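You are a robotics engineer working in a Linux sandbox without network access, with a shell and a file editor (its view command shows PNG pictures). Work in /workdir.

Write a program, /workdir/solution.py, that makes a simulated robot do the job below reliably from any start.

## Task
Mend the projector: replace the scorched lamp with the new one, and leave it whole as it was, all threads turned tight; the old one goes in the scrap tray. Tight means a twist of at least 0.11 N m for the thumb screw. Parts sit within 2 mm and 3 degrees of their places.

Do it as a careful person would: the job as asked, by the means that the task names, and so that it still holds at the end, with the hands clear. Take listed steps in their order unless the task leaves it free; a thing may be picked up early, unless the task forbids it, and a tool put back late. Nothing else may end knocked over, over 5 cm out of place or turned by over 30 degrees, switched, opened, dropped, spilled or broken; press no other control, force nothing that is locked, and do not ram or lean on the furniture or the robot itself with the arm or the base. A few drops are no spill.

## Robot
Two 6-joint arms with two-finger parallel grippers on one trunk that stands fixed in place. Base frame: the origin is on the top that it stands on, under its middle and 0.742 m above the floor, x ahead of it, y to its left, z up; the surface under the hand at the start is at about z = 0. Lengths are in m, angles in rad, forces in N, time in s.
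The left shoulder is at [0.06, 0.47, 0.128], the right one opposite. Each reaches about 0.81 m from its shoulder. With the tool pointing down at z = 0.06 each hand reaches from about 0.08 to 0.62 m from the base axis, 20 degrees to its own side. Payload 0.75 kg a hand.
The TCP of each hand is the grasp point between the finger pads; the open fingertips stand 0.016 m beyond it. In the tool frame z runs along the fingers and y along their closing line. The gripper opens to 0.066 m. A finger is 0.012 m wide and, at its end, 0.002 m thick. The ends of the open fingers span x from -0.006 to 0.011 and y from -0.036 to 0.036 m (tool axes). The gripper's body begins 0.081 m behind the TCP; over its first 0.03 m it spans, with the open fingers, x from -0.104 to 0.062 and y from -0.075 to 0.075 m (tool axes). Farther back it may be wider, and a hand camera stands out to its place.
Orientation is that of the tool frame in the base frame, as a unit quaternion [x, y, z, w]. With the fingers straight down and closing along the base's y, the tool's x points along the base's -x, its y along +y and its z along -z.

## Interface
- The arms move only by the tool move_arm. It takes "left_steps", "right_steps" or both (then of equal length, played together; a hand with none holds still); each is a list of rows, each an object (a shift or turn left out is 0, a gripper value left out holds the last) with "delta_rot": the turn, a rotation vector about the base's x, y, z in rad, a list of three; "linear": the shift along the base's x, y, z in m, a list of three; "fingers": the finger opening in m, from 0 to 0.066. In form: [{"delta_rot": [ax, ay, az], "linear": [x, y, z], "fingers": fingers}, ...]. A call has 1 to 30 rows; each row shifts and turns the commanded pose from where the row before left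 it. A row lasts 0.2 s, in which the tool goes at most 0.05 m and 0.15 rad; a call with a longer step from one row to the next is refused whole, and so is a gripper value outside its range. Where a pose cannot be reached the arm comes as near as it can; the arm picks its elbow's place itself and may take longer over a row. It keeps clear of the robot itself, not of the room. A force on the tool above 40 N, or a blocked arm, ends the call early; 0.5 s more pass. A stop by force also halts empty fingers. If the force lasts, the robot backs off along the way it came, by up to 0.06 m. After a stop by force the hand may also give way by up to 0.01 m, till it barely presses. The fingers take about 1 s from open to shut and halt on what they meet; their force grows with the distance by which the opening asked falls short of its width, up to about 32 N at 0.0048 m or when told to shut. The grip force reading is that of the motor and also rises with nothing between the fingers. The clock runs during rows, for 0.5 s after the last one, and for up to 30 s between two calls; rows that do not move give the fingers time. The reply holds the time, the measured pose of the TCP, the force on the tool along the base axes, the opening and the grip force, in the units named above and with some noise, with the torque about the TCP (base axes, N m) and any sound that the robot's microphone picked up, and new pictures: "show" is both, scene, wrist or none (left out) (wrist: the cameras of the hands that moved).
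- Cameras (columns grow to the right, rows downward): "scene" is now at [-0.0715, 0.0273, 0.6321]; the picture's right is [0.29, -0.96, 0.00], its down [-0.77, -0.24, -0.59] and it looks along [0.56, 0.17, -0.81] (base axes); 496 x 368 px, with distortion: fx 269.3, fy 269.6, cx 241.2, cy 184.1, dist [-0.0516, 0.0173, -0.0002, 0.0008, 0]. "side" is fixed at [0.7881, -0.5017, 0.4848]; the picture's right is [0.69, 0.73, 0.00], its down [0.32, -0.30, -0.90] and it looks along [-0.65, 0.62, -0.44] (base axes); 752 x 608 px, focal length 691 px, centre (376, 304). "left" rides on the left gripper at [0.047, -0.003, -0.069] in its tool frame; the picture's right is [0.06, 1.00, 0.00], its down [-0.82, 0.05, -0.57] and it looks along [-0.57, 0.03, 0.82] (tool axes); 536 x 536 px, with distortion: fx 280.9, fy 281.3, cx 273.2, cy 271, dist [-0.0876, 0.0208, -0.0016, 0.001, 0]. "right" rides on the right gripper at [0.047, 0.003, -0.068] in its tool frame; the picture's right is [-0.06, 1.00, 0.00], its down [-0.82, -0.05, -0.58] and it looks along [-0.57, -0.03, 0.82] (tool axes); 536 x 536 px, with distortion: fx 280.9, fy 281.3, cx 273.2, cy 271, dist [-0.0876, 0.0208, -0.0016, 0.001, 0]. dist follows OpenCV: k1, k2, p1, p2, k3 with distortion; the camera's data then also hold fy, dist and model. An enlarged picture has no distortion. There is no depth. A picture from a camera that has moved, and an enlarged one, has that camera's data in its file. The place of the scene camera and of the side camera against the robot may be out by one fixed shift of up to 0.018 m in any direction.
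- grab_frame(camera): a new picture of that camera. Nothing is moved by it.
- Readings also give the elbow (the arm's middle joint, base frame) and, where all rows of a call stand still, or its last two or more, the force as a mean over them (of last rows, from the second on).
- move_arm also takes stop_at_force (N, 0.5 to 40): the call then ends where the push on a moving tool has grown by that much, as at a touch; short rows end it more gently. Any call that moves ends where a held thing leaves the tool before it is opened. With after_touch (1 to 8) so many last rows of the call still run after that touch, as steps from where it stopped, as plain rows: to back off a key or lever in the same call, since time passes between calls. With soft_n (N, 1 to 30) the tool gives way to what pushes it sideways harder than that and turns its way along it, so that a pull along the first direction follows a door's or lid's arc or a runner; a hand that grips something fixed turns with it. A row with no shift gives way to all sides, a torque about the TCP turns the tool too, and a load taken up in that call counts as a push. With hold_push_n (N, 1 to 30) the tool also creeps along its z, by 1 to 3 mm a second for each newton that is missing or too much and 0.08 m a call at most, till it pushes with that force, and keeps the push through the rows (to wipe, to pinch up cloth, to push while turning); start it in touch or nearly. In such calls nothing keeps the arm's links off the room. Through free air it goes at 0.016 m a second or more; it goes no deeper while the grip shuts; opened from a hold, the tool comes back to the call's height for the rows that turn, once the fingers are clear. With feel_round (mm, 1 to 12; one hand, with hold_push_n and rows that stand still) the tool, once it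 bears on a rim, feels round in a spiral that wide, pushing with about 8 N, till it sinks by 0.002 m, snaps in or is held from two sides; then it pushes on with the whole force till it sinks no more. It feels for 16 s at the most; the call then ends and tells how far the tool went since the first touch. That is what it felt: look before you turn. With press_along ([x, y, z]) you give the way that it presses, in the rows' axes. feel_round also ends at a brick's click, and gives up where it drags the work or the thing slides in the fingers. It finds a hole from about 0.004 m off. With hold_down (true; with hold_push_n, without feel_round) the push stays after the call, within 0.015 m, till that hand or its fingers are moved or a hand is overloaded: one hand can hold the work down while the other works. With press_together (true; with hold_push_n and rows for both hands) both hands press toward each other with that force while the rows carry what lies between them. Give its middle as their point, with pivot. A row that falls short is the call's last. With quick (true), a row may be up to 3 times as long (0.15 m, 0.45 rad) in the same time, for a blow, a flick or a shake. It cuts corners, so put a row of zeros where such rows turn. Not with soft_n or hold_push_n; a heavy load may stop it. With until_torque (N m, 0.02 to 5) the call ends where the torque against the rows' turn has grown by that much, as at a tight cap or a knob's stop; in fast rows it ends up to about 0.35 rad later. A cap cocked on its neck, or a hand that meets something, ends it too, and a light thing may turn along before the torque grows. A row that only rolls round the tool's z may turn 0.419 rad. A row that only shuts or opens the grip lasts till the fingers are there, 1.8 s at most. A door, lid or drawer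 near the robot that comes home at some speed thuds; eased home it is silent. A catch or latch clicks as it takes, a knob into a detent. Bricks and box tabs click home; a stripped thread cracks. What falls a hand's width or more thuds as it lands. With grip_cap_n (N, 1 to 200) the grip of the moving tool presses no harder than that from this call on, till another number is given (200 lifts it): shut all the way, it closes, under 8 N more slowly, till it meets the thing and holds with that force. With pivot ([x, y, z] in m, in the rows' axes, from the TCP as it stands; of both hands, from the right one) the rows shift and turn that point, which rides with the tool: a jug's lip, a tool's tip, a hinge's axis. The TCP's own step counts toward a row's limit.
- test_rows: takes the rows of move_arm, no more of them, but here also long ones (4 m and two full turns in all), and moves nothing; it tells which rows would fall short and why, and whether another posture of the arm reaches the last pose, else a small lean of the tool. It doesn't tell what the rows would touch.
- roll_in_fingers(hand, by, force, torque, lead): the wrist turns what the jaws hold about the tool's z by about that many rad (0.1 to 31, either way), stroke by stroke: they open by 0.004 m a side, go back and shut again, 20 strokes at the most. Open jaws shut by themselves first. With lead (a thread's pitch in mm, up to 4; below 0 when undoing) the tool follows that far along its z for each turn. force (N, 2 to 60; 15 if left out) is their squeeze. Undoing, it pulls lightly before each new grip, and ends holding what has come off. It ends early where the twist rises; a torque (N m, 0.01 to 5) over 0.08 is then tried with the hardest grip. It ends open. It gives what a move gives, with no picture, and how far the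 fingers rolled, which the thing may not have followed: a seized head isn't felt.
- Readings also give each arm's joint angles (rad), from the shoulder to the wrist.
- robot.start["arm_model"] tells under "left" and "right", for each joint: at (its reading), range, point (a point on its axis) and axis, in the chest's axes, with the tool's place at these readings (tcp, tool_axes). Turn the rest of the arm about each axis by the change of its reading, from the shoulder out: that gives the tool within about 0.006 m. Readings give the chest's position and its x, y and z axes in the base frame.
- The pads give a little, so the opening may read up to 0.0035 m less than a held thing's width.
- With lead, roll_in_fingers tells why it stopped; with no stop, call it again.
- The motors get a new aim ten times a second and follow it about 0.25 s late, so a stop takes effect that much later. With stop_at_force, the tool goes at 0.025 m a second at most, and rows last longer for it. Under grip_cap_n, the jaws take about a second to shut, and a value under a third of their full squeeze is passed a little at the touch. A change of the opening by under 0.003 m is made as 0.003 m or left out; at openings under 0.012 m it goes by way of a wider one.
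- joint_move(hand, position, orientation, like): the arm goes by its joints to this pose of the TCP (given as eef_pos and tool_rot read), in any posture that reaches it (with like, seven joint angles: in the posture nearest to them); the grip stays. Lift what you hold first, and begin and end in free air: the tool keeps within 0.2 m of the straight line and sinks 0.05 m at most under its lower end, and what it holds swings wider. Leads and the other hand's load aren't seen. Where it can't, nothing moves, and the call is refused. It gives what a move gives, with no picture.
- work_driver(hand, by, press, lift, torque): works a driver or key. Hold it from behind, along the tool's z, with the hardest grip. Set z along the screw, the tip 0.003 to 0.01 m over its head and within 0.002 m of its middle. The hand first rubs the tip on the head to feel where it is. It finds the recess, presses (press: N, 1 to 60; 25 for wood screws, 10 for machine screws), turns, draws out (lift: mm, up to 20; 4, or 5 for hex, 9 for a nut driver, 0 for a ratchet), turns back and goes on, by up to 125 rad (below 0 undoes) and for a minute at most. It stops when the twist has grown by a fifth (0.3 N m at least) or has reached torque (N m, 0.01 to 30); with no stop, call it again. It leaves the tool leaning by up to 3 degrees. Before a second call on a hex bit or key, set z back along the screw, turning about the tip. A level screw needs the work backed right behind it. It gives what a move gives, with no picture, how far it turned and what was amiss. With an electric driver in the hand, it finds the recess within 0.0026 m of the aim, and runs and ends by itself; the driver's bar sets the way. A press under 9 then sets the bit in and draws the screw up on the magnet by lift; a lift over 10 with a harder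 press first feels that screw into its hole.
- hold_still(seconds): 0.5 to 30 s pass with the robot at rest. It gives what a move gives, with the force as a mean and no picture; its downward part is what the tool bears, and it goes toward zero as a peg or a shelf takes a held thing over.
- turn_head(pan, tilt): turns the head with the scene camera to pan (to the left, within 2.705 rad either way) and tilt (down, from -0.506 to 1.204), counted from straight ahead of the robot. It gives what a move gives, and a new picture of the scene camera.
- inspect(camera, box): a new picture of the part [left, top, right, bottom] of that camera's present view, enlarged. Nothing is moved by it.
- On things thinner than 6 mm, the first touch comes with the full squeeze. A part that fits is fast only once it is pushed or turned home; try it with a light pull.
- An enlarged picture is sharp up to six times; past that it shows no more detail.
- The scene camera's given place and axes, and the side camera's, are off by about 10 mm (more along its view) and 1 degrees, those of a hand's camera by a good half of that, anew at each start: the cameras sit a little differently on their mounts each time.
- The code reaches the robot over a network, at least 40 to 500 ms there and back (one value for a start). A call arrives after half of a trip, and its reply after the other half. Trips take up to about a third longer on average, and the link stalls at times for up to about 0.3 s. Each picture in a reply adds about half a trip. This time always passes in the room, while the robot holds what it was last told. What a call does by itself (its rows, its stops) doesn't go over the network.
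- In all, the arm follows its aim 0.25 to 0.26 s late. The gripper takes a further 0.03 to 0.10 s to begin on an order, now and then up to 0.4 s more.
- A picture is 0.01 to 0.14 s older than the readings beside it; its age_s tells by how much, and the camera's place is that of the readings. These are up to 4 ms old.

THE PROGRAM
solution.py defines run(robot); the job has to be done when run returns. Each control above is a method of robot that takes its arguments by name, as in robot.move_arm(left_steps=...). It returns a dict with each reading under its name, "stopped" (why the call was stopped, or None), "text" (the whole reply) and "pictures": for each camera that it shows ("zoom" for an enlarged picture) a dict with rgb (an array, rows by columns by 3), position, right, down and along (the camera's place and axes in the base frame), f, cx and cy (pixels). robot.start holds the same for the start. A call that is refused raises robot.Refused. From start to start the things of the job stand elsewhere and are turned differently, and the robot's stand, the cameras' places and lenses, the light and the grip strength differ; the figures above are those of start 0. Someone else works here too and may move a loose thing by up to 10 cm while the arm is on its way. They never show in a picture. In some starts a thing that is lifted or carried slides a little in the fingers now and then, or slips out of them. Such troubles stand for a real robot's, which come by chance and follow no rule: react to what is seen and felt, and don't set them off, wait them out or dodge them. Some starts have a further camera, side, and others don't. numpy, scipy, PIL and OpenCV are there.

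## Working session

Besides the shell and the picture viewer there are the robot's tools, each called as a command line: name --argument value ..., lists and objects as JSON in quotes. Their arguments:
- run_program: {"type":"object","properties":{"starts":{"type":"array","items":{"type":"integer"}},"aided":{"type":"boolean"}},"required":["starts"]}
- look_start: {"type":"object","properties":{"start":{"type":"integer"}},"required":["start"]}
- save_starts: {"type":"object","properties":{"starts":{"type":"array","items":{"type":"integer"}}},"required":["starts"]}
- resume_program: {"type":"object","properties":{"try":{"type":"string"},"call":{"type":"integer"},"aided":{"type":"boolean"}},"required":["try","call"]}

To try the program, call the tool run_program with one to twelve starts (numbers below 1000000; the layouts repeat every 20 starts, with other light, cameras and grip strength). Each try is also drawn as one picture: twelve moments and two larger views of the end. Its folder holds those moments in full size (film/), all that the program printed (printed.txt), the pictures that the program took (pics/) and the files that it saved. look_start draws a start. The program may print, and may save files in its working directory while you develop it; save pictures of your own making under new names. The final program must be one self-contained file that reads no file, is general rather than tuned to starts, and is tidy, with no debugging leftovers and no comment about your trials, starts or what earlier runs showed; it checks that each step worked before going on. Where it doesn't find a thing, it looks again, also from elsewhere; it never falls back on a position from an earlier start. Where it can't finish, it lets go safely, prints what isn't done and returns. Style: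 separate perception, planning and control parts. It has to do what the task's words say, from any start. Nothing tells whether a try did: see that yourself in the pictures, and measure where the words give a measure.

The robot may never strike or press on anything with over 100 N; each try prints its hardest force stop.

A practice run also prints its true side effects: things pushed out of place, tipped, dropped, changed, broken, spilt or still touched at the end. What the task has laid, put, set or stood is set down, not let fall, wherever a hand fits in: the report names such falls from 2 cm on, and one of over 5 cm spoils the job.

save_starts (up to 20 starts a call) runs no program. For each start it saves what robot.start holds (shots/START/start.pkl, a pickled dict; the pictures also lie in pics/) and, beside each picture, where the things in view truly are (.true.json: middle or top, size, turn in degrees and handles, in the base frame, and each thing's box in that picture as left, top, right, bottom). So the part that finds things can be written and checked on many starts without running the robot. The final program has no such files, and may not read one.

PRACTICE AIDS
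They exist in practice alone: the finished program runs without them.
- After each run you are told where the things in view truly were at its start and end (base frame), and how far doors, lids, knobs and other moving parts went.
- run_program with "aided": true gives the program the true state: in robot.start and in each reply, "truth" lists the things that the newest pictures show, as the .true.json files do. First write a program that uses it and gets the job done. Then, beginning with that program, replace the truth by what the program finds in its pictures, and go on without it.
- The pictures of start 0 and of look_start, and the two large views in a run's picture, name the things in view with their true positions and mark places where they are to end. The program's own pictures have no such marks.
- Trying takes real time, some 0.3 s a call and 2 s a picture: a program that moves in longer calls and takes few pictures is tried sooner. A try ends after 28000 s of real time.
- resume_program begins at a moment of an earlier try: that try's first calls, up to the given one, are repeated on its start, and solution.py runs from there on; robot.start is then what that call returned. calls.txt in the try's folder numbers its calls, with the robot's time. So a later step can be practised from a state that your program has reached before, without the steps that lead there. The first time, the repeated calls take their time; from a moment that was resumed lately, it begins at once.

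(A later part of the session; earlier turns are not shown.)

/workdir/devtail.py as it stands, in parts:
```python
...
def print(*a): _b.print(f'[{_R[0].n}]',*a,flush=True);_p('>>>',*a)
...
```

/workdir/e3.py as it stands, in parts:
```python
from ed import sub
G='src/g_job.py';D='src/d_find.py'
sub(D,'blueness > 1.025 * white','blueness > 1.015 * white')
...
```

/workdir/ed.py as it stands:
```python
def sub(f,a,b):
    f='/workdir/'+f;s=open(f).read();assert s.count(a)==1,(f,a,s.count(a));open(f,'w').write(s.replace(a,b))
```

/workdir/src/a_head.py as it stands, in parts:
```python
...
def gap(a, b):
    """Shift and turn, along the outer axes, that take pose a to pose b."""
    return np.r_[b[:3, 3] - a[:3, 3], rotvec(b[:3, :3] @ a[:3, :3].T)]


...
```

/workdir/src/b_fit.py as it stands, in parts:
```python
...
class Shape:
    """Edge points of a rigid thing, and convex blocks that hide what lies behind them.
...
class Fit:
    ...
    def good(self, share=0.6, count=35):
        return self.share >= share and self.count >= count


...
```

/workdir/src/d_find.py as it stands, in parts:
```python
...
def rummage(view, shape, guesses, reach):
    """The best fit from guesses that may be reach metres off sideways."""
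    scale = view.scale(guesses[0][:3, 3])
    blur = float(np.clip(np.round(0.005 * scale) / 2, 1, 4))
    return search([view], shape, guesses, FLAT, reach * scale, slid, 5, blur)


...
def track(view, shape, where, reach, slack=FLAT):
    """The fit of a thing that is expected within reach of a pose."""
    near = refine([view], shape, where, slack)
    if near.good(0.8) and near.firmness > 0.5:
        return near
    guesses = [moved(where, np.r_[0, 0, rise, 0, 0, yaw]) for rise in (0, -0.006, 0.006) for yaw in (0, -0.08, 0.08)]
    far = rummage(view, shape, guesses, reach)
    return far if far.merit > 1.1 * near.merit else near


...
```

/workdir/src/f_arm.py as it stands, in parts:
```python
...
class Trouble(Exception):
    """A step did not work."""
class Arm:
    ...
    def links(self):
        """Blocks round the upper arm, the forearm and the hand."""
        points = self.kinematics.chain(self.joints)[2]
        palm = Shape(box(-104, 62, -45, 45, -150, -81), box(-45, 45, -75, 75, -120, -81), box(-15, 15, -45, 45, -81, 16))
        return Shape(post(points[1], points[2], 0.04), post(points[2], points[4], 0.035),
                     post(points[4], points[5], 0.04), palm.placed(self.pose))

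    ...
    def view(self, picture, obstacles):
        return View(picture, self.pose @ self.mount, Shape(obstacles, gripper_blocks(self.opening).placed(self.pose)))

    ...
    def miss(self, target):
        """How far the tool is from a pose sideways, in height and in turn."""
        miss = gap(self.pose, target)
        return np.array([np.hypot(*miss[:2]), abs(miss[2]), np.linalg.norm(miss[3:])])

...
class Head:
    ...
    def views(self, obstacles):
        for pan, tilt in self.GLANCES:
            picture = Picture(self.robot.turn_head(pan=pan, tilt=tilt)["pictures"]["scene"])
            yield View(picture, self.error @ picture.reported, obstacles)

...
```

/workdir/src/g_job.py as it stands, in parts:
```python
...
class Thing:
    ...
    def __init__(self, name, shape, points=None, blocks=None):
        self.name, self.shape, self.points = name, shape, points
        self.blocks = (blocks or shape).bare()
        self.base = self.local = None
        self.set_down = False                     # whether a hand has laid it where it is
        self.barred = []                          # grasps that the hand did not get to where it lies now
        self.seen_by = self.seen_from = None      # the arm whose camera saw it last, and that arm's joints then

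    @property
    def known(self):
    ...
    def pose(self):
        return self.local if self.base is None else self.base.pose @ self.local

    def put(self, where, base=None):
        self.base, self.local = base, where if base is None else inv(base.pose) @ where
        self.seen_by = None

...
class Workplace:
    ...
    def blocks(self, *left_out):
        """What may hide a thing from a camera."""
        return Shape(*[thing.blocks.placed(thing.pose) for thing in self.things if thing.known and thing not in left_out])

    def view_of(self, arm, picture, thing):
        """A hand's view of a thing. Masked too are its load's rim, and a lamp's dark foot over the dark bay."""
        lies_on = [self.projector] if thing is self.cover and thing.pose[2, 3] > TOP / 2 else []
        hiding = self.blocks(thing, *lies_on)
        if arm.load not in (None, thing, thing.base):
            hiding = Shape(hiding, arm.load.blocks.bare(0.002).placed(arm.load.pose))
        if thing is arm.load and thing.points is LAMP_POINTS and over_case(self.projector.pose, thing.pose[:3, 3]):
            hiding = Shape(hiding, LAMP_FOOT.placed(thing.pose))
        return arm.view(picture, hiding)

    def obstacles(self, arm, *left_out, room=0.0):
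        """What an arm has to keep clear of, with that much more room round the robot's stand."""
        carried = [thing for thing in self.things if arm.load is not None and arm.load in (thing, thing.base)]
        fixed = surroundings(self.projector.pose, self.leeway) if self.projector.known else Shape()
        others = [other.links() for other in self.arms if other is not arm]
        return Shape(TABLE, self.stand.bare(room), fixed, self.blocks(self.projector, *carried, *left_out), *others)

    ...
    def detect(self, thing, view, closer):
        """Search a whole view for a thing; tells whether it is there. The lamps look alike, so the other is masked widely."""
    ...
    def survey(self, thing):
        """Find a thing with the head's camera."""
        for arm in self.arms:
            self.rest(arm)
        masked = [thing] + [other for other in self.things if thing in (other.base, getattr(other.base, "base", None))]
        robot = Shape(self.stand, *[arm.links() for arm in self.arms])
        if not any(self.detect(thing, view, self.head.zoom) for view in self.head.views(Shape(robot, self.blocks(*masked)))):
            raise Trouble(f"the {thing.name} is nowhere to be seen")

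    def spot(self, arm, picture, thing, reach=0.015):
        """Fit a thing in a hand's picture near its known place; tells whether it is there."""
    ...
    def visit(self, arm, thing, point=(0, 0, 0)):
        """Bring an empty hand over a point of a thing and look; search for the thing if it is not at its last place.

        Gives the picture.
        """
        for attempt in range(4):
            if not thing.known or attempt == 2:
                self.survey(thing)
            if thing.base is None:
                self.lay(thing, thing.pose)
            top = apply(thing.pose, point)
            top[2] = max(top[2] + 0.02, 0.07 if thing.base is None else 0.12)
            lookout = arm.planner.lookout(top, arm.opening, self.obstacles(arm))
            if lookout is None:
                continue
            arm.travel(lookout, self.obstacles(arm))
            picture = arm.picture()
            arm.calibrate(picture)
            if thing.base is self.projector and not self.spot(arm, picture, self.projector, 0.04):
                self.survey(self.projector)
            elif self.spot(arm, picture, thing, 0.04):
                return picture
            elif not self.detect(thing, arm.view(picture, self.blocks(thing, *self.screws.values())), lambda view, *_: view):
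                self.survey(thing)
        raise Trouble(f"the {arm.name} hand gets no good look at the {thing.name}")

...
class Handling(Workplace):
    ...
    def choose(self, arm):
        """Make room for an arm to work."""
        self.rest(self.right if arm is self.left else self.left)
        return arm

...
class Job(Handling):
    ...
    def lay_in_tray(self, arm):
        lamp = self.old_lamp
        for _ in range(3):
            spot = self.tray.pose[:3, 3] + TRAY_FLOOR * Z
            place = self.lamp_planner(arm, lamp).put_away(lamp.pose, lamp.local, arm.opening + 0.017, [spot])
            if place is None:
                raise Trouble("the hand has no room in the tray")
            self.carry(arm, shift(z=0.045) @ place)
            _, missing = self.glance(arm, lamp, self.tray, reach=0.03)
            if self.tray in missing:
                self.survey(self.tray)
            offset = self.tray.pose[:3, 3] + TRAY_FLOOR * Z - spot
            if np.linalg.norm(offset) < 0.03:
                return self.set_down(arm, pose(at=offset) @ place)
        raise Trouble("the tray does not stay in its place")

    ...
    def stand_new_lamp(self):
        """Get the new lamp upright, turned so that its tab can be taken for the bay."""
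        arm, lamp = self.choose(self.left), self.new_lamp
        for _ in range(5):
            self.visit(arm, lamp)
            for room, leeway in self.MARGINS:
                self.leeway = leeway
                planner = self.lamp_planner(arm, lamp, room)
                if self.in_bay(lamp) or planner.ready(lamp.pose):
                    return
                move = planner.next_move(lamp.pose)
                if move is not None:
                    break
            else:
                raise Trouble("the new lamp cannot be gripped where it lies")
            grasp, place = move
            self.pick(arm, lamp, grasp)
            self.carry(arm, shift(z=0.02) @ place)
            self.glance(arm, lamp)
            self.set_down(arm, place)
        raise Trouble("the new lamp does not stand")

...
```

View /workdir/v/a.png

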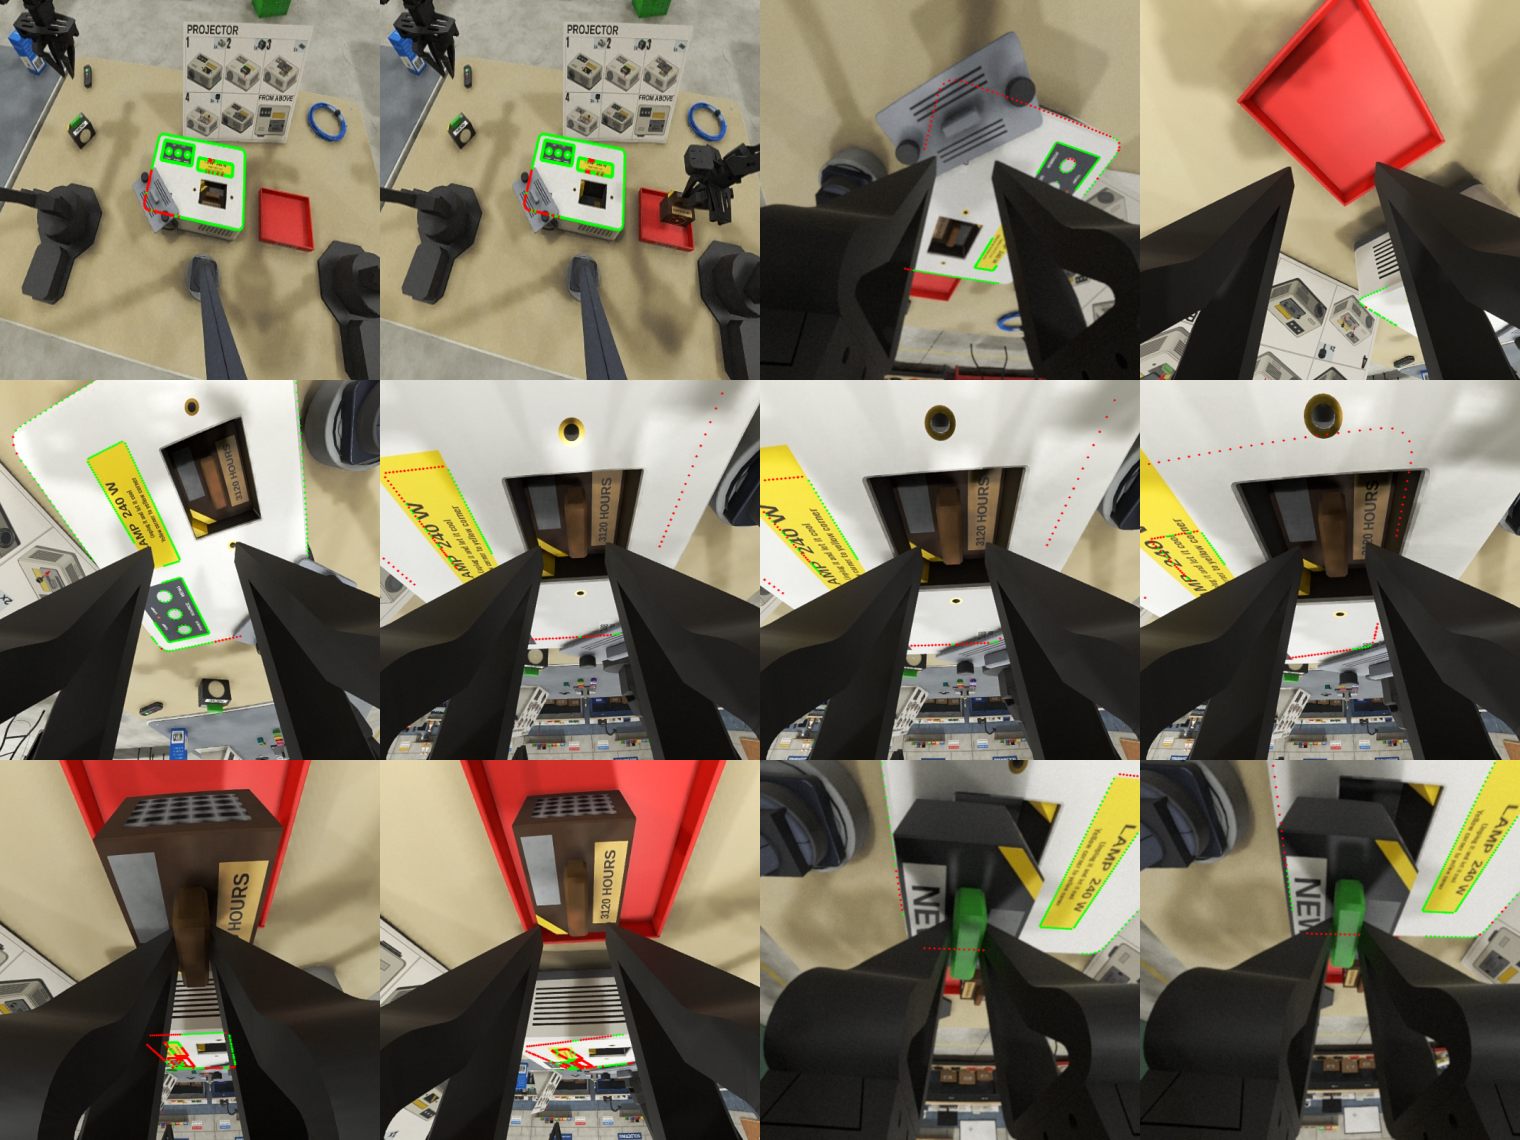

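```bash
cd /workdir && ls runs/074_start176; python3 - <<'E'
import glob,os,re
n=0;miss=[]
for d in sorted(glob.glob('runs/0[4-7]*')):
    b=int(d[5:8])
    if b not in (43,47,52,53,57,58,61,70,74): continue
    p=sorted(os.path.basename(f)[:-4] for f in glob.glob(d+'/pics/*.json'))
    p=[x.rstrip('.') for x in p]
    if not p: continue
    n+=1
    for a,c in zip(p,p[1:]):
        if 'right' in a and 'scene' in c and not a.startswith('000'): miss.append((d,a,c))
print(n,miss)
E
cat src/e_plan.py
```

```text
calls.txt
film
film.png
pics
printed.txt
solution.py
84 [('runs/052_start71', '308_right', '309_scene'), ('runs/053_start77', '319_right', '322_scene'), ('runs/053_start81', '292_right', '293_scene'), ('runs/057_start92', '297_right', '298_scene'), ('runs/057_start93', '324_right', '325_scene'), ('runs/058_start55', '322_right', '323_scene'), ('runs/058_start57', '299_right', '300_scene'), ('runs/070_start159', '332_right', '333_scene'), ('runs/070_start164', '325_right', '326_scene'), ('runs/074_start168', '288_right', '289_scene'), ('runs/074_start176', '312_right', '313_scene')]


# ----------------------------------------------------------------------------------------------
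# Planning: reach, clearance and routes of one arm
# ----------------------------------------------------------------------------------------------

class Kinematics:
    """The six turning joints of one arm, from the model that the robot tells."""

    def __init__(self, model, chest):
        self.offsets = np.zeros(6)       # true joint angles less read ones
        self.used = [i for i, axis in enumerate(model["axis"]) if np.any(axis)]
        self.at = np.array(model["at"])[self.used]
        self.range = np.array(model["range"])[self.used]
        self.axes = np.array([unit(model["axis"][i]) for i in self.used])
        self.points = np.array(model["point"])[self.used] + chest
        self.tool = pose(Rotation.from_matrix(np.array(model["tool_axes"]).T).as_matrix(), model["tcp"] + chest)
        self.shoulder = self.points[1]
        self.roll_sense = np.sign(self.axes[5] @ self.tool[:3, 2])

    def chain(self, joints):
        """The tool's pose, and each joint's axis and a point on it."""
        link, axes, points = np.eye(4), [], []
        for axis, point, angle in zip(self.axes, self.points, joints - self.at):
            axes.append(link[:3, :3] @ axis)
            points.append(link[:3, :3] @ point + link[:3, 3])
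            rot = cv2.Rodrigues(axis * angle)[0]
            link = link @ pose(rot, point - rot @ point)
        return link @ self.tool, np.array(axes), np.array(points)

    def forward(self, joints):
        """The tool's pose and its Jacobian."""
        tool, axes, points = self.chain(joints)
        return tool, np.c_[np.cross(axes, tool[:3, 3] - points), axes].T

    def solve(self, target, near):
        """The joint angles next to near that give the target pose, or None; their ranges are not checked."""
        joints = np.array(near, float)
        for _ in range(25):
            tool, jacobian = self.forward(joints)
            miss = gap(tool, target)
            if np.abs(miss).max() < 2e-5:
                return joints
            step = np.linalg.solve(jacobian.T @ jacobian + 1e-6 * np.eye(6), jacobian.T @ miss)
            joints += step * min(1, 0.5 / np.abs(step).max())
        return None

    def stretch(self, tool):
        """Distance of the wrist from the shoulder."""
        return np.linalg.norm(apply(tool, (0, 0, -0.2)) - self.shoulder)

    def allows(self, joints, margin):
        """Whether the joints keep a margin from their stops, and the wrist from its straight position."""
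        if joints is None:
            return False
        read = joints - self.offsets
        return read[4] > 0.15 + margin and np.all((read > self.range[:, 0] + margin) & (read < self.range[:, 1] - margin))

    def posture(self, tool):
        """Joint angles, elbow up, that reach a pose with some ease, or None."""
        if self.stretch(tool) > 0.592:
            return None
        facing = heading(apply(tool, (0, 0, -0.2)) - self.shoulder)
        waist = self.at[0] + self.axes[0, 2] * wrap(facing - heading(self.points[4] - self.shoulder))
        joints = np.array([waist, 0.2, 1.7, 0, 1.2, 0])
        seed = self.chain(joints)[0]
        twist = inv(seed) @ upended(-seed[:3, 2]).T @ upended(-tool[:3, 2]) @ tool
        joints[5] = self.roll_sense * heading(twist[:3, 0])
        joints = self.solve(tool, joints)
        if joints is not None:
            joints[5] = wrap(joints[5])
        return joints if self.allows(joints, 0.15) and abs(joints[3]) < 1.5 else None


def spread(a, b, count):
    return np.linspace(np.asarray(a, float), np.asarray(b, float), count).reshape(-1, 3)


def finger_points(opening):
    """Points on the fingers' outer corners, in the tool frame."""
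    y = opening / 2 / MM
    tips = [(-2, y, 16), (7, y, 16), (-2, y + 2.5, 16), (8.5, y + 2.5, 15)]
    roots = [(-28, y + 7, -56), (24, y + 5, -56), (-28, y + 35, -56), (24, y + 35, -56)]
    points = spread(tips, roots, 10)
    return MM * np.r_[points, points * [1, -1, 1]]


def palm_points():
    """Points on the gripper's body and its cameras, in the tool frame."""
    grid = [(x, y, z) for x in (-45, 0, 45) for y in np.linspace(-75, 75, 7) for z in (-81, -115)]
    grid += [(x, y, z) for x in (-104, -75, 62) for y in (-45, 0, 45) for z in (-81, -115, -150)]
    return MM * np.array(grid + [(x, y, -57) for x in (35, 60) for y in (-15, 15)], float)


def box_points(low, high, count=3):
    """Points on a box's surface."""
    grid = np.stack(np.meshgrid(*np.linspace(low, high, count).T), -1).reshape(-1, 3)
    return grid[np.any((grid == low) | (grid == high), 1)]


def distances(points, shape):
    """How far each point stays outside a shape's blocks; near their corners it errs low."""
    return np.min([(points @ planes[:, :3].T + planes[:, 3]).max(1) for planes in shape.blocks], 0)


def post(a, b, radius):
    """A block round the stretch from a to b."""
    ring = apply(upended(unit(np.subtract(b, a))).T, circle(0, 0, 0, radius / MM, 8))
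    return block(np.r_[ring + np.asarray(a) / MM, ring + np.asarray(b) / MM])


def straight(start, goal, step, swing):
    """Poses on the straight way to a goal, the start left out."""
    way = gap(start, goal)
    count = int(max(np.linalg.norm(way[:3]) / step, np.linalg.norm(way[3:]) / swing)) + 1
    return [moved(start, way * (k + 1) / count) for k in range(count)]


def raised(tool, height):
    return shift(z=max(0.0, height - tool[2, 3])) @ tool


class Planner:
    """Tells which poses and routes one arm can take among obstacles."""

    PALM = palm_points()
    STEP, SWING = 0.03, 0.11

    def __init__(self, kinematics):
        self.kinematics = kinematics

    def clearance(self, tool, opening, obstacles, load=None):
        """The hand's least distance from obstacles, less a margin for each of its parts."""
        least = min(distances(apply(tool, finger_points(opening)), obstacles).min() - 0.003,
                    distances(apply(tool, self.PALM), obstacles).min() - 0.012,
                    distances(apply(tool, [(0, 0, -0.15), (0, 0, -0.2)]), obstacles).min() - 0.05)
        return least if load is None else min(least, distances(apply(tool, load), obstacles).min())

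    def fits(self, tools, opening, obstacles):
        """Whether the hand can be at all of these poses."""
        return (all(self.clearance(tool, opening, obstacles) >= 0 for tool in tools)
                and all(self.kinematics.posture(tool) is not None for tool in tools))

    def easiest(self, grasps, places, obstacles):
        """The first grasp that fits a thing at all of its places, if possible without a long stretch; or None."""
        options = [(grasp, [tool for place in places for tool in grasp.poses(place)]) for grasp in grasps]
        options.sort(key=lambda option: max(0.55, *map(self.kinematics.stretch, option[1])))
        return next((grasp for grasp, tools in options if self.fits(tools, grasp.opening, obstacles)), None)

    def follows(self, joints, path):
        """The joint angles along a path, or None where the arm cannot follow it."""
        track = [joints]
        for tool in path:
            track.append(self.kinematics.solve(tool, track[-1]))
            if not self.kinematics.allows(track[-1], 0.01) or np.abs(track[-1] - track[-2]).max() > 0.5:
                return None
        return np.array(track)

    def level_way(self, joints, start, goal, bow):
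        """A path from start to goal that turns as the joints would; bow blends it toward their arc."""
        near, far = self.kinematics.solve(start, joints), self.kinematics.posture(goal)
        if near is None or far is None:
            return None
        count = int(np.abs(far - near).sum() / 0.05) + 2
        arc = [self.kinematics.chain(near + (far - near) * t)[0] for t in np.linspace(0, 1, count)]
        for tool, at in zip(arc, np.linspace(start[:3, 3], goal[:3, 3], count)):
            tool[:3, 3] = at + bow * (tool[:3, 3] - at)
        path = [start]
        for tool, after in zip(arc[1:], arc[2:]):
            ahead = gap(path[-1], after)
            if np.linalg.norm(ahead[:3]) > self.STEP or np.linalg.norm(ahead[3:]) > self.SWING:
                path.append(tool)
        return path[1:] + [goal]

    def route(self, joints, start, goal, opening, obstacles, load=None):
        """The lowest way up, across and down to a goal that keeps clear of the obstacles, or None."""
        heights = np.arange(min(start[2, 3], goal[2, 3]), 0.33, 0.015)
        best, most = None, -0.004
        for height, bow in ((height, bow) for height in heights for bow in (0, 1, 0.4)):
            up, over = raised(start, height), raised(goal, height)
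            across = self.level_way(joints, up, over, bow)
            if across is None:
                continue
            spare = min([self.clearance(tool, opening, obstacles, load) for tool in across[:-1]], default=1.0)
            path = straight(start, up, 0.015, 1) + [up] + across + [over] + straight(over, goal, 0.015, 1)
            if spare > most and self.follows(joints, path) is not None:
                best, most = path, spare + 0.002
                if spare >= 0.012:
                    break
        return best

    def lookout(self, point, opening, obstacles):
        """A pose from which the hand's camera sees a point from above, or None."""
        outward = pose(at=point) @ turn(Z * heading(point - self.kinematics.shoulder))
        poses = (outward @ turn(Y * (np.pi - lean)) @ shift(z=-back)
                 for back in (0.1, 0.14) for lean in np.radians([0, 15, -15, 30, 45]))
        return next((tool for tool in poses if self.fits([raised(tool, tool[2, 3] + 0.02), tool], opening, obstacles)), None)


# ----------------------------------------------------------------------------------------------
# Planning: grasps, and how to get a lamp upright
# ----------------------------------------------------------------------------------------------

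class Grasp:
    """The tool's pose in a thing's frame, the width between the pads, and the opening to come with."""

    PAD = np.array([0.0025, 0, 0.008])     # the middle of the pads' ends, in the tool frame

    def __init__(self, point, closing, approach, width, opening):
        y, z = unit(closing), unit(approach)
        self.pose = pose(np.c_[np.cross(y, z), y, z], point) @ shift(*-self.PAD)
        self.width, self.opening = width, opening

    def poses(self, thing, back=0.04):
        """The tool's poses at the thing and drawn back from it."""
        return [thing @ self.pose, thing @ self.pose @ shift(z=-back)]

    def lean(self, thing):
        return angle_between((thing @ self.pose)[:3, 2], -Z)


def handle_grasp(point, lean, side):
    """A grasp on the faces of an upright tab. The camera lies to that side in y, and the hand leans toward it."""
    return Grasp(point, side * X, -np.cos(lean) * Z - side * np.sin(lean) * Y, 0.012, 0.028)


def screw_grasps(tipped):
    """Grasps on the head of a screw with that pose in its hole, which close across the plane of its tilt."""
    up = tipped[:3, :3].T @ Z
    return [Grasp((0, 0, SCREW_NECK - 0.005), sense * np.cross(Z, up), -Z - share * (up - Z), SCREW_HEAD, 0.036)
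            for share in (0.5, 0.0, 1.0) for sense in (1, -1)]


def lamp_grasps():
    """Grasps on a lamp's tab, by its faces or ends, and across its body, whose fingers stay off the rest."""
    grasps = []
    for s in (-1, 1):
        for angle in np.radians(np.arange(-80, 81, 10)):
            along, aside = np.cos(angle) * Z, np.sin(angle)
            grasps += [Grasp((0, 0, 0.013), s * X, -along - aside * Y, 0.012, 0.028),
                       Grasp((0, 0, 0.013), s * Y, -along - aside * X, 0.0415, 0.06)]
        for out in (X, -X, Y, -Y):
            point = out * (LAMP_BOX[1] @ np.abs(out) - 0.011) - 0.028 * Z
            grasps.append(Grasp(point, s * Z, -out, 0.056, 0.066))
    body = box(*(LAMP_BOX.T.ravel() / MM))
    return [g for g in grasps if distances(apply(g.pose, finger_points(g.opening)), body).min() > 0.003]


LAMP_GRASPS = lamp_grasps()
LAMP_POINTS = box_points(*LAMP_BOX)
SCREW_TIPS = np.array([(0, s * SCREW_Y, -SCREW_HANG) for s in (-1, 1)])
COVER_POINTS = np.r_[box_points(np.array([-0.042, -0.069, 0]), np.array([0.042, 0.069, 0.004]), 4), SCREW_TIPS]


def bay_grasp(planner, projector, point, rise, side, least):
    """The least leaning grasp, from least degrees on, on a tab in the bay that the arm can lift by rise, or None."""
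    for lean in np.radians(np.arange(least, 30, 4)):
        grasp = handle_grasp(point, lean, side)
        tool = projector @ shift(z=rise) @ grasp.pose
        if planner.kinematics.stretch(tool) < 0.58 + 0.02 * lean and planner.kinematics.posture(tool) is not None:
            return grasp
    return None


def free_spots(shoulder, obstacles):
    """Places on the table in easy reach of an arm with room round them."""
    ring = [shoulder * [1, 1, 0] + radius * np.array([np.cos(a), np.sin(a), 0])
            for radius in (0.28, 0.34, 0.4) for a in np.radians([-60, -45, -30, -15, 0, 15])]
    return [spot for spot in ring if np.all(distances(spot + np.outer([0.12, 0.1], Z), obstacles) > [0.1, 0.095])]


class LampPlanner:
    """Finds the next pick and place that brings a lamp to stand ready for a last grasp."""

    def __init__(self, planner, obstacles, spots, last, barred):
        self.planner, self.obstacles, self.spots, self.last = planner, obstacles, spots, last
        self.grasps = [grasp for grasp in LAMP_GRASPS if grasp not in barred]

    def fits(self, lamp, grasp):
        return self.planner.fits(grasp.poses(lamp), grasp.opening, self.obstacles)

    def ready(self, lamp):
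        return lamp[2, 2] > 0.95 and self.fits(lamp, self.last)

    def picks(self, lamp, lean=0.0):
        """The grasps that the lamp allows where it is, those that lean about so much first."""
        level = [g for g in self.grasps if abs((lamp @ g.pose)[2, 1]) < 0.6 and g.lean(lamp) < 1.1]
        return [g for g in sorted(level, key=lambda g: abs(g.lean(lamp) - lean)) if self.fits(lamp, g)]

    def places(self, lamp, up, spots):
        """Poses over spots with the axis up pointing upward, those nearest the lamp's first."""
        poses = [place for spot in spots for place in spun(spot, [lamp_rest(up)], 12)]
        return sorted(poses, key=lambda p: np.linalg.norm(gap(lamp, p) * [1, 1, 1, 0.1, 0.1, 0.1]))

    def put_away(self, lamp, in_hand, opening, spots):
        """A pose over one of the spots in which the hand can leave the lamp as it holds it, or None."""
        return next((place for place in self.places(lamp, upward_axis(lamp), spots)
                     if self.planner.fits([place @ inv(in_hand)], min(opening, 0.066), self.obstacles)), None)

    def standing_moves(self, lamp, count=None):
        """Grasps, each with the nearest place, that make the lamp ready at once."""
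        places = self.places(lamp, Z, self.spots)[:count]
        for grasp in self.picks(lamp, 0.0 if lamp[2, 2] > 0.7 else 0.7):
            if grasp.lean(np.eye(4)) < 1.25:
                yield from islice(((grasp, p) for p in places if self.fits(p, grasp) and self.ready(p)), 1)

    def roomy_moves(self, lamp):
        """Grasps and places that only take the lamp to where it can be stood up."""
        picks = self.picks(lamp)
        for place in self.places(lamp, upward_axis(lamp), self.spots) if picks else []:
            grasp = next((g for g in picks if self.fits(place, g)), None)
            if grasp is not None and next(self.standing_moves(place, 40), None):
                yield grasp, place

    def has_way(self, lamp, grasp, place):
        start, load = lamp @ grasp.pose, apply(inv(grasp.pose), LAMP_POINTS)
        return self.planner.route(self.planner.kinematics.posture(start), start, shift(z=0.02) @ place @ grasp.pose,
                                  grasp.width, self.obstacles, load) is not None

    def next_move(self, lamp):
        """The grasp and place of the next move, or None."""
        moves = chain(islice(self.standing_moves(lamp), 3), islice(self.roomy_moves(lamp), 6))
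        return next((move for move in moves if self.has_way(lamp, *move)), None)


TABLE = box(-2000, 2000, -2000, 2000, -500, 0)


def stand(shoulders):
    """The head's pole and the arms' bases."""
    base = Shape(post((0, 0, 0), (0, 0, 0.02), 0.11), post((0, 0, 0), (0, 0, 0.19), 0.07), box(-200, 0, -50, 50, 0, 55))
    return Shape(post((0, 0, 0), (0, 0, 0.09), 0.05), post((0, 0, 0.08), (-0.13, 0, 0.45), 0.026),
                 *[base.placed(shift(*at[:2])) for at in shoulders])


def surroundings(projector, leeway=0.0):
    """The projector with its lens, and the room behind it in which its leaflet may stand, set back by leeway."""
    leaflet = block([(x, y, z) for x, z in [(165, -107), (290, 160), (480, 160), (480, -107)] for y in (-310, 400)])
    return Shape(CASE_BLOCKS, box(-84, -70, 80, 165, -95, -12), leaflet.placed(shift(leeway))).placed(projector)
```

```bash
cd /workdir && cp -r src old/src_074 && python3 - <<'E'
from ed import sub
sub('src/d_find.py','''    """The fit of a thing that is expected within reach of a pose."""
''','''    """The fit of a thing that is expected within reach of a pose; farther off, only a clear fit counts."""
''')
sub('src/d_find.py','''    return far if far.merit > 1.1 * near.merit else near
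''','''    fit = far if far.merit > 1.1 * near.merit else near
    if fit.good(0.45):
        return fit
    farther = rummage(view, shape, guesses, reach + 0.025)
    return farther if farther.good(0.7, 100) else fit
''')
g='src/g_job.py'
sub(g,'''        self.seen_by = self.seen_from = None      # the arm whose camera saw it last, and that arm's joints then
''','''        self.seen_by = self.seen_from = None      # the arm whose camera saw it last, and that arm's joints then
        self.from_afar = None                     # its pose as the head saw it last
''')
sub(g,'''    def view_of(self, arm, picture, thing):''','''    def with_riders(self, thing):
        """A thing and all that moves with it."""
        return [thing] + [rider for other in self.things if other.base is thing for rider in self.with_riders(other)]

    def view_of(self, arm, picture, thing):''')
sub(g,'''        carried = [thing for thing in self.things if arm.load is not None and arm.load in (thing, thing.base)]
''','''        carried = [] if arm.load is None else self.with_riders(arm.load)
''')
sub(g,'''        masked = [thing] + [other for other in self.things if thing in (other.base, getattr(other.base, "base", None))]
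        robot = Shape(self.stand, *[arm.links() for arm in self.arms])
        if not any(self.detect(thing, view, self.head.zoom) for view in self.head.views(Shape(robot, self.blocks(*masked)))):
            raise Trouble(f"the {thing.name} is nowhere to be seen")
''','''        hiding = Shape(self.stand, *[arm.links() for arm in self.arms], self.blocks(*self.with_riders(thing)))
        if not any(self.detect(thing, view, self.head.zoom) for view in self.head.views(hiding)):
            raise Trouble(f"the {thing.name} is nowhere to be seen")
        thing.from_afar = thing.pose

    def check_from_afar(self, thing):
        """Look with the head whether a thing has been moved; if not, the hand's closer look at it holds."""
        before, from_near = thing.from_afar, thing.pose
        self.survey(thing)
        if np.linalg.norm(gap(before, thing.from_afar)[:3]) < 0.012:
            thing.put(from_near)
''')
sub(g,'''            if thing.base is self.projector and not self.spot(arm, picture, self.projector, 0.04):
                self.survey(self.projector)
            elif self.spot(arm, picture, thing, 0.04):
                return picture
            elif not self.detect(thing, arm.view(picture, self.blocks(thing, *self.screws.values())), lambda view, *_: view):
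                self.survey(thing)
''','''            wanted = [self.projector, thing] if thing.base is self.projector else [thing]
            lost = next((each for each in wanted if not self.spot(arm, picture, each, 0.04)), None)
            if lost is None:
                return picture
            if not self.detect(lost, arm.view(picture, self.blocks(*self.with_riders(lost))), lambda view, *_: view):
                self.survey(lost)
''')
sub(g,'''        self.survey(self.projector)
        from_afar = self.projector.pose
        self.visit(self.left, self.projector)
        error = gap(from_afar, self.projector.pose)[:3]
        if np.linalg.norm(error) < 0.045:
''','''        """Find the projector with the head and then with a hand, which tells how far the head's camera is out."""
        self.visit(self.left, self.projector)
        error = gap(self.projector.from_afar, self.projector.pose)[:3]
        if np.linalg.norm(error) < 0.08:
''')
sub(g,'''            if self.tray in missing:
                self.survey(self.tray)
''','''            if self.tray in missing:
                self.check_from_afar(self.tray)
''')
sub(g,'''        arm, lamp = self.choose(self.left), self.new_lamp
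        self.stand_new_lamp()
''','''        arm, lamp = self.choose(self.left), self.new_lamp
        self.visit(arm, self.projector)       # each arm has errors of its own, so it goes by its own look
        self.stand_new_lamp()
''')
E
cat devtail.py; cat build.py
```

```text
# ===================== DEV ONLY =====================
import sys as _sys, pickle as _pickle, time as _time, os as _os, json as _json, traceback as _tb
_sys.path.insert(0,'/workdir')
from dev import draw as _draw
np.set_printoptions(precision=4,suppress=True,linewidth=190)
CFG=__CFG__
class _Log:
    def __init__(s,robot,n=0): s._r=robot;s.n=n;s.start=robot.start;s.Refused=robot.Refused;s.t=robot.start.get('t',0);s.last=robot.start
    def __getattr__(s,k):
        f=getattr(s._r,k)
        def g(**a):
            r=f(**a);s.n+=1;s.last=r;s.t=r.get('t',s.t)
            _pickle.dump((s.n,k,a,{x:y for x,y in r.items() if x not in('pictures','text','truth')}),open('log.pkl','ab'))
            odd={x:y for x,y in r.items() if y is not None and not x.startswith(('left_','right_','chest','head')) and x not in('text','t','pictures','truth','arm_model','taken') and 'stopped in' not in x and 'joints allow' not in x and 'so far' not in x}
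            if odd and k!='inspect': _p('   !',k,str(odd)[:230])
            return r
        return g
_R=[None]
import builtins as _b
def _p(*a): _b.print(f'{_R[0].n:4d} {_R[0].t:5.0f}',*a,file=open('dev.txt','a'),flush=True)
def print(*a): _b.print(f'[{_R[0].n}]',*a,flush=True);_p('>>>',*a)
def _f6(g): return f'{(g[:3]*1e3).round(1)}{np.degrees(g[3:]).round(1)}'.replace('  ',' ')
def _wrap(cls,name,after=None,before=None):
    f=getattr(cls,name)
    def g(self,*a,**k):
        b=before(self,*a,**k) if before else None
        r=f(self,*a,**k)
        if after: after(self,r,b,*a,**k)
        return r
    setattr(cls,name,g)
_FITS=[];_track=track
def track(view,shape,where,reach,*a,**k):
    f=_track(view,shape,where,reach,*a,**k);_FITS.append((view,shape,f,where));return f
_TW=[];_rw=right_way_round
def right_way_round(v,s,f,lead=1.0):
    r=_rw(v,s,f,lead)
    if lead>1: _TW.append(r if r is not f else None)
    return r
def _spot(self,r,b,arm,picture,thing,*a,**k):
    view,shape,f,where=_FITS[-1];del _FITS[:]
    if _TW and _TW[-1] is not None: f=_TW[-1];_p('  TWIN')
    del _TW[:]
    quiet=thing is self.projector and f.share>.8 and np.abs(gap(where,f.pose)[:3]).max()<.002 and not CFG.get('loud')
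    if not quiet: _p('  spot',arm.name[0],thing.name,r,f'{f.share:.2f}/{int(f.count)}','d',_f6(gap(where,f.pose)),'dq',np.degrees(arm.kinematics.offsets).round(1),('local '+_f6(gap(np.eye(4),thing.local))) if thing.base is self.projector else '')
    if f.share<.7 or CFG.get('loud'):
        cv2.imwrite(f'fit_{_R[0].n:04d}_{thing.name.replace(" ","")}.jpg',_draw(view,shape,f.pose,2,gamma=.7))
    _pickle.dump((_R[0].n,arm.name,thing.name,view.camera,where,f.pose,f.share,f.count,arm.pose,arm.opening,view.obstacles.blocks),open('fits.pkl','ab'))
_wrap(Workplace,'spot',_spot)
_wrap(Workplace,'detect',lambda s,r,b,thing,*a:_p('  detect',thing.name,r,_f6(gap(np.eye(4),thing.pose)) if r else '',f'{_time.process_time()-b:.1f}s'),lambda *a:_time.process_time())
_wrap(Arm,'settle',lambda s,r,b,target,within:(_R[0].n-b>4) and _p('  settle',_R[0].n-b,(s.miss(target)*1e3).round(1)),lambda *a,**k:_R[0].n)
_wrap(Arm,'travel',lambda s,r,b,goal,o:_p('  travel',s.name[0],goal[:3,3].round(3),'miss',(s.miss(goal)*1e3).round(1),f'{_R[0].t-b:.0f}s','sag',(s.sag*1e3).round()),lambda *a:_R[0].t)
_wrap(Arm,'push',lambda s,r,b,force:abs(force[2])>3 and _p('  push',force[2],r,'moved',_f6(gap(b,s.pose)),'F',_R[0].last[s.name+'_wrist_force'],s.opening),lambda s,f:s.pose)
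_wrap(Arm,'touch_down',lambda s,r,b,e,*a,**k:_p('  touch',r,_f6(gap(e,s.pose))))
_wrap(Arm,'close',lambda s,r,b,w,*a:abs(w-.0215)>1e-4 and _p('  closed',w,s.opening))
_wrap(Arm,'calibrate',lambda s,r,b,p:s.mount is not b and _p('  mount',s.name[0],round(s.mount_share,2),_f6(gap(b,s.mount))),lambda s,p:s.mount)
_wrap(Workplace,'screw_height',lambda s,r,b,arm,side:_p('  screw',side,round(r*1e3,2)))
_wrap(Arm,'roll',lambda s,r,b,angle,*a,**k:(abs(angle)<.06 or not r) and _p('  roll',round(angle,2),r,round(s.twist,3)))
_wrap(Handling,'aim',lambda s,r,b,*a,**k:_p('  aim',_R[0].n-b,round(r*1e3,1)),lambda *a,**k:_R[0].n)
_search=search
def search(views,shape,*a,**k):
    f=_search(views,shape,*a,**k)
    if shape is SCREW: _SF[:]=[views[0],f]
    return f
_SF=[]
def _screw(s,r,b,arm,picture,side):
    v,f=_SF;_p('  spot screw',side,f'{f.share:.2f}/{int(f.count)}',_f6(gap(hanging(side),r.local)))
    if CFG.get('loud') or f.share<.55: cv2.imwrite(f'fit_{_R[0].n:04d}_screw{side}.jpg',_draw(v,SCREW,f.pose,2,gamma=.7))
_wrap(Workplace,'spot_screw',_screw)
_wrap(Job,'meet_inserts',lambda s,r,b,arm:_p('  met',_R[0].n-b,(apply(s.on_projector(s.cover),SCREW_TIPS)*1e3-[[0,-56,0],[0,56,0]]).round(1).tolist()),lambda *a:_R[0].n)
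_wrap(Handling,'off_target',lambda s,r,b,*a:_p('  off',np.round(np.array(r)*1e3,1),'z',round(s.on_projector(a[0].load)[2,3]*1e3,1)))
_wrap(Handling,'pick',None,lambda s,arm,t,g:_p(' pick',t.name,g.width,'lean',round(np.degrees(g.lean(t.pose))),_f6(gap(np.eye(4),t.pose))))
class _Pk(_pickle.Pickler):
    def persistent_id(s,o): return 'robot' if o is _R[0] else ('cls:'+o.__name__ if isinstance(o,type) and o.__name__ in globals() and o.__module__==__name__ else ('glob:'+_G[id(o)] if id(o) in _G else None))
class _Un(_pickle.Unpickler):
    def persistent_load(s,k): return _R[0] if k=='robot' else globals()[k.split(':')[1]]
_G={id(v):k for k,v in globals().items() if k.isupper() and isinstance(v,(Shape,np.ndarray))}
def _recover(self):
    if CFG.get('halt',1): raise SystemExit
_wrap(Job,'recover',None,_recover)
def _dump(job,k):
    for a in job.arms: a.heard=a.heard[-500:]
    _Pk(open(f'state_{k}.pkl','wb')).dump((_R[0].n,job))
_steps=Job.steps
def _logged(self):
    def one(k,name,step):
        def g():
            _p('STEP',k,name);_dump(self,f'{k}_{_R[0].n}')
            if k==CFG.get('stop'): raise SystemExit
            if CFG.get('hook'): exec(CFG['hook'],globals(),dict(job=self,k=k))
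            step()
        return name,g
    return [one(k,*s) for k,s in enumerate(_steps(self)) if k>=CFG.get('first',0) and k not in CFG.get('skip',())]
Job.steps=_logged
_run=run
def run(robot):
    _R[0]=robot=_Log(robot)
    if CFG.get('state'):
        robot.n,job=_Un(open(CFG['state'],'rb')).load()
        cls=Job
        class _Same(cls):
            def __new__(c,robot): return job
        globals()['Job']=_Same
    try: _run(robot)
    except SystemExit: pass
    print('END t',round(_R[0].t),'cpu',round(_time.process_time()))
import sys,glob
s=''.join(open(f).read() for f in sorted(glob.glob('/workdir/src/*.py')))
if len(sys.argv)>1:
    cfg=eval('dict('+sys.argv[1]+')')
    if 'state' in cfg:
        cfg['state']=glob.glob('/workdir/runs/'+cfg['state']+'*')[0]; cfg.setdefault('first',int(cfg['state'].split('state_')[1].split('_')[0]));print(cfg['state'])
    if 'hook' in cfg: cfg['hook']=open(cfg['hook']).read()
    s+=open('/workdir/devtail.py').read().replace('__CFG__',repr(cfg))
open('/workdir/solution.py','w').write(s);compile(s,'solution.py','exec');print(len(s.splitlines()),'lines')
```

```bash
cd /workdir && python3 - <<'E'
from ed import sub
g='src/g_job.py'
sub(g,'''        self.visit(arm, self.projector)       # each arm has errors of its own, so it goes by its own look
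        self.stand_new_lamp()
''','''        self.stand_new_lamp()
        self.visit(arm, self.projector)       # each arm has errors of its own, so it goes by its own look
''')
E
python3 build.py "halt=0"
```

```text
2148 lines
```

run_program --starts '[167,176,170,168]'

```text
start 167: the program ran to its end; ended at 962 s after 570 calls; force stops 0; side effects: none; picture: runs/075_start167/film.png
truly, at the start (base frame, m): lamp cover middle [0.271, 0.048, 0.115], turned -90.0 degrees; new lamp middle [0.325, 0.35, 0.03], turned -116.0 degrees; thumb screw middle [0.271, 0.104, 0.113], turned -90.0 degrees; thumb screw middle [0.271, -0.008, 0.113], turned -90.0 degrees; scrap tray top [0.29, -0.21, 0.004], turned -90.0 degrees; white projector middle [0.301, 0.1, 0.054], turned -90.0 degrees; scrap tray middle [0.29, -0.21, 0.014], turned -90.0 degrees; leaflet middle [0.583, -0.039, 0.133], turned -81.0 degrees
truly, at the end (base frame, m): lamp cover middle [0.271, 0.048, 0.115], turned -90.0 degrees; new lamp middle [0.271, 0.048, 0.065], turned -90.0 degrees; thumb screw middle [0.271, 0.104, 0.113], turned -28.0 degrees; thumb screw middle [0.271, -0.008, 0.113], turned -32.0 degrees; scorched lamp middle [0.29, -0.214, 0.043], turned -88.0 degrees; scrap tray top [0.29, -0.21, 0.004], turned -90.0 degrees; scrap tray middle [0.29, -0.21, 0.014], turned -90.0 degrees; coiled network cable middle [0.66, -0.42, 0.01], turned -50.0 degrees; white projector middle [0.3, 0.1, 0.054], turned -90.0 degrees
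[570] The projector is mended.
[570] END t 962 cpu 35

start 176: the program ran to its end; ended at 1055 s after 522 calls; force stops 0; side effects: none; picture: runs/075_start176/film.png
truly, at the start (base frame, m): lamp cover middle [0.171, -0.002, 0.115], turned -90.0 degrees; new lamp middle [0.238, 0.329, 0.03], turned 46.0 degrees; thumb screw middle [0.171, 0.054, 0.113], turned -90.0 degrees; thumb screw middle [0.171, -0.058, 0.113], turned -90.0 degrees; scrap tray top [0.19, -0.26, 0.004], turned -90.0 degrees; leaflet middle [0.506, -0.065, 0.133], turned -81.0 degrees; white projector middle [0.201, 0.05, 0.054], turned -90.0 degrees; scrap tray middle [0.19, -0.26, 0.014], turned -90.0 degrees
truly, at the end (base frame, m): lamp cover middle [0.171, -0.002, 0.115], turned -90.0 degrees; new lamp middle [0.171, -0.002, 0.065], turned -90.0 degrees; thumb screw middle [0.171, 0.054, 0.113], turned -25.0 degrees; thumb screw middle [0.171, -0.058, 0.113], turned -39.0 degrees; scorched lamp middle [0.193, -0.258, 0.043], turned -92.0 degrees; coiled network cable middle [0.56, -0.47, 0.01], turned -50.0 degrees; scrap tray middle [0.19, -0.26, 0.014], turned -90.0 degrees; slide clicker middle [0.58, 0.63, 0.009], turned -65.0 degrees
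[522] The projector is mended.
[522] END t 1054 cpu 37

start 170: the program ran to its end; ended at 874 s after 556 calls; force stops 0; side effects: none; picture: runs/075_start170/film.png
truly, at the start (base frame, m): lamp cover middle [0.271, -0.052, 0.115], turned -90.0 degrees; new lamp middle [0.158, 0.276, 0.03], turned -52.0 degrees; thumb screw middle [0.271, 0.004, 0.113], turned -90.0 degrees; thumb screw middle [0.271, -0.108, 0.113], turned -90.0 degrees; scrap tray top [0.29, -0.31, 0.004], turned -90.0 degrees; white projector middle [0.3, 0.0, 0.054], turned -90.0 degrees; scrap tray middle [0.29, -0.31, 0.014], turned -90.0 degrees; leaflet middle [0.611, 0.11, 0.133], turned -86.0 degrees
truly, at the end (base frame, m): lamp cover middle [0.27, -0.053, 0.115], turned -90.0 degrees; new lamp middle [0.27, -0.054, 0.065], turned -90.0 degrees; thumb screw middle [0.27, 0.002, 0.113], turned -18.0 degrees; thumb screw middle [0.27, -0.11, 0.113], turned -48.0 degrees; scorched lamp middle [0.291, -0.31, 0.043], turned -89.0 degrees; scrap tray top [0.29, -0.31, 0.004], turned -90.0 degrees; scrap tray middle [0.29, -0.31, 0.014], turned -90.0 degrees; coiled network cable middle [0.66, -0.52, 0.01], turned -50.0 degrees; slide clicker middle [0.68, 0.58, 0.009], turned -65.0 degrees
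[556] The projector is mended.
[556] END t 874 cpu 32

start 168: the program ran to its end; ended at 903 s after 497 calls; force stops 0; side effects: none; picture: runs/075_start168/film.png
truly, at the start (base frame, m): lamp cover middle [0.271, 0.098, 0.115], turned -90.0 degrees; new lamp middle [0.231, 0.494, 0.03], turned 162.0 degrees; thumb screw middle [0.271, 0.154, 0.113], turned -90.0 degrees; thumb screw middle [0.271, 0.042, 0.113], turned -90.0 degrees; scrap tray top [0.29, -0.16, 0.004], turned -90.0 degrees; white projector middle [0.3, 0.15, 0.054], turned -90.0 degrees; leaflet middle [0.588, 0.161, 0.133], turned -71.0 degrees; scrap tray middle [0.29, -0.16, 0.014], turned -90.0 degrees
truly, at the end (base frame, m): lamp cover middle [0.269, 0.093, 0.115], turned -90.0 degrees; new lamp middle [0.269, 0.093, 0.065], turned -90.0 degrees; thumb screw middle [0.269, 0.149, 0.113], turned -57.0 degrees; thumb screw middle [0.27, 0.037, 0.113], turned -59.0 degrees; scorched lamp middle [0.298, -0.154, 0.043], turned -89.0 degrees; scrap tray top [0.29, -0.16, 0.004], turned -90.0 degrees; white projector middle [0.299, 0.145, 0.054], turned -90.0 degrees; scrap tray middle [0.29, -0.16, 0.014], turned -90.0 degrees; coiled network cable middle [0.66, -0.37, 0.01], turned -50.0 degrees; leaflet middle [0.588, 0.161, 0.133], turned -71.0 degrees
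[497] The projector is mended.
[497] END t 903 cpu 32
```

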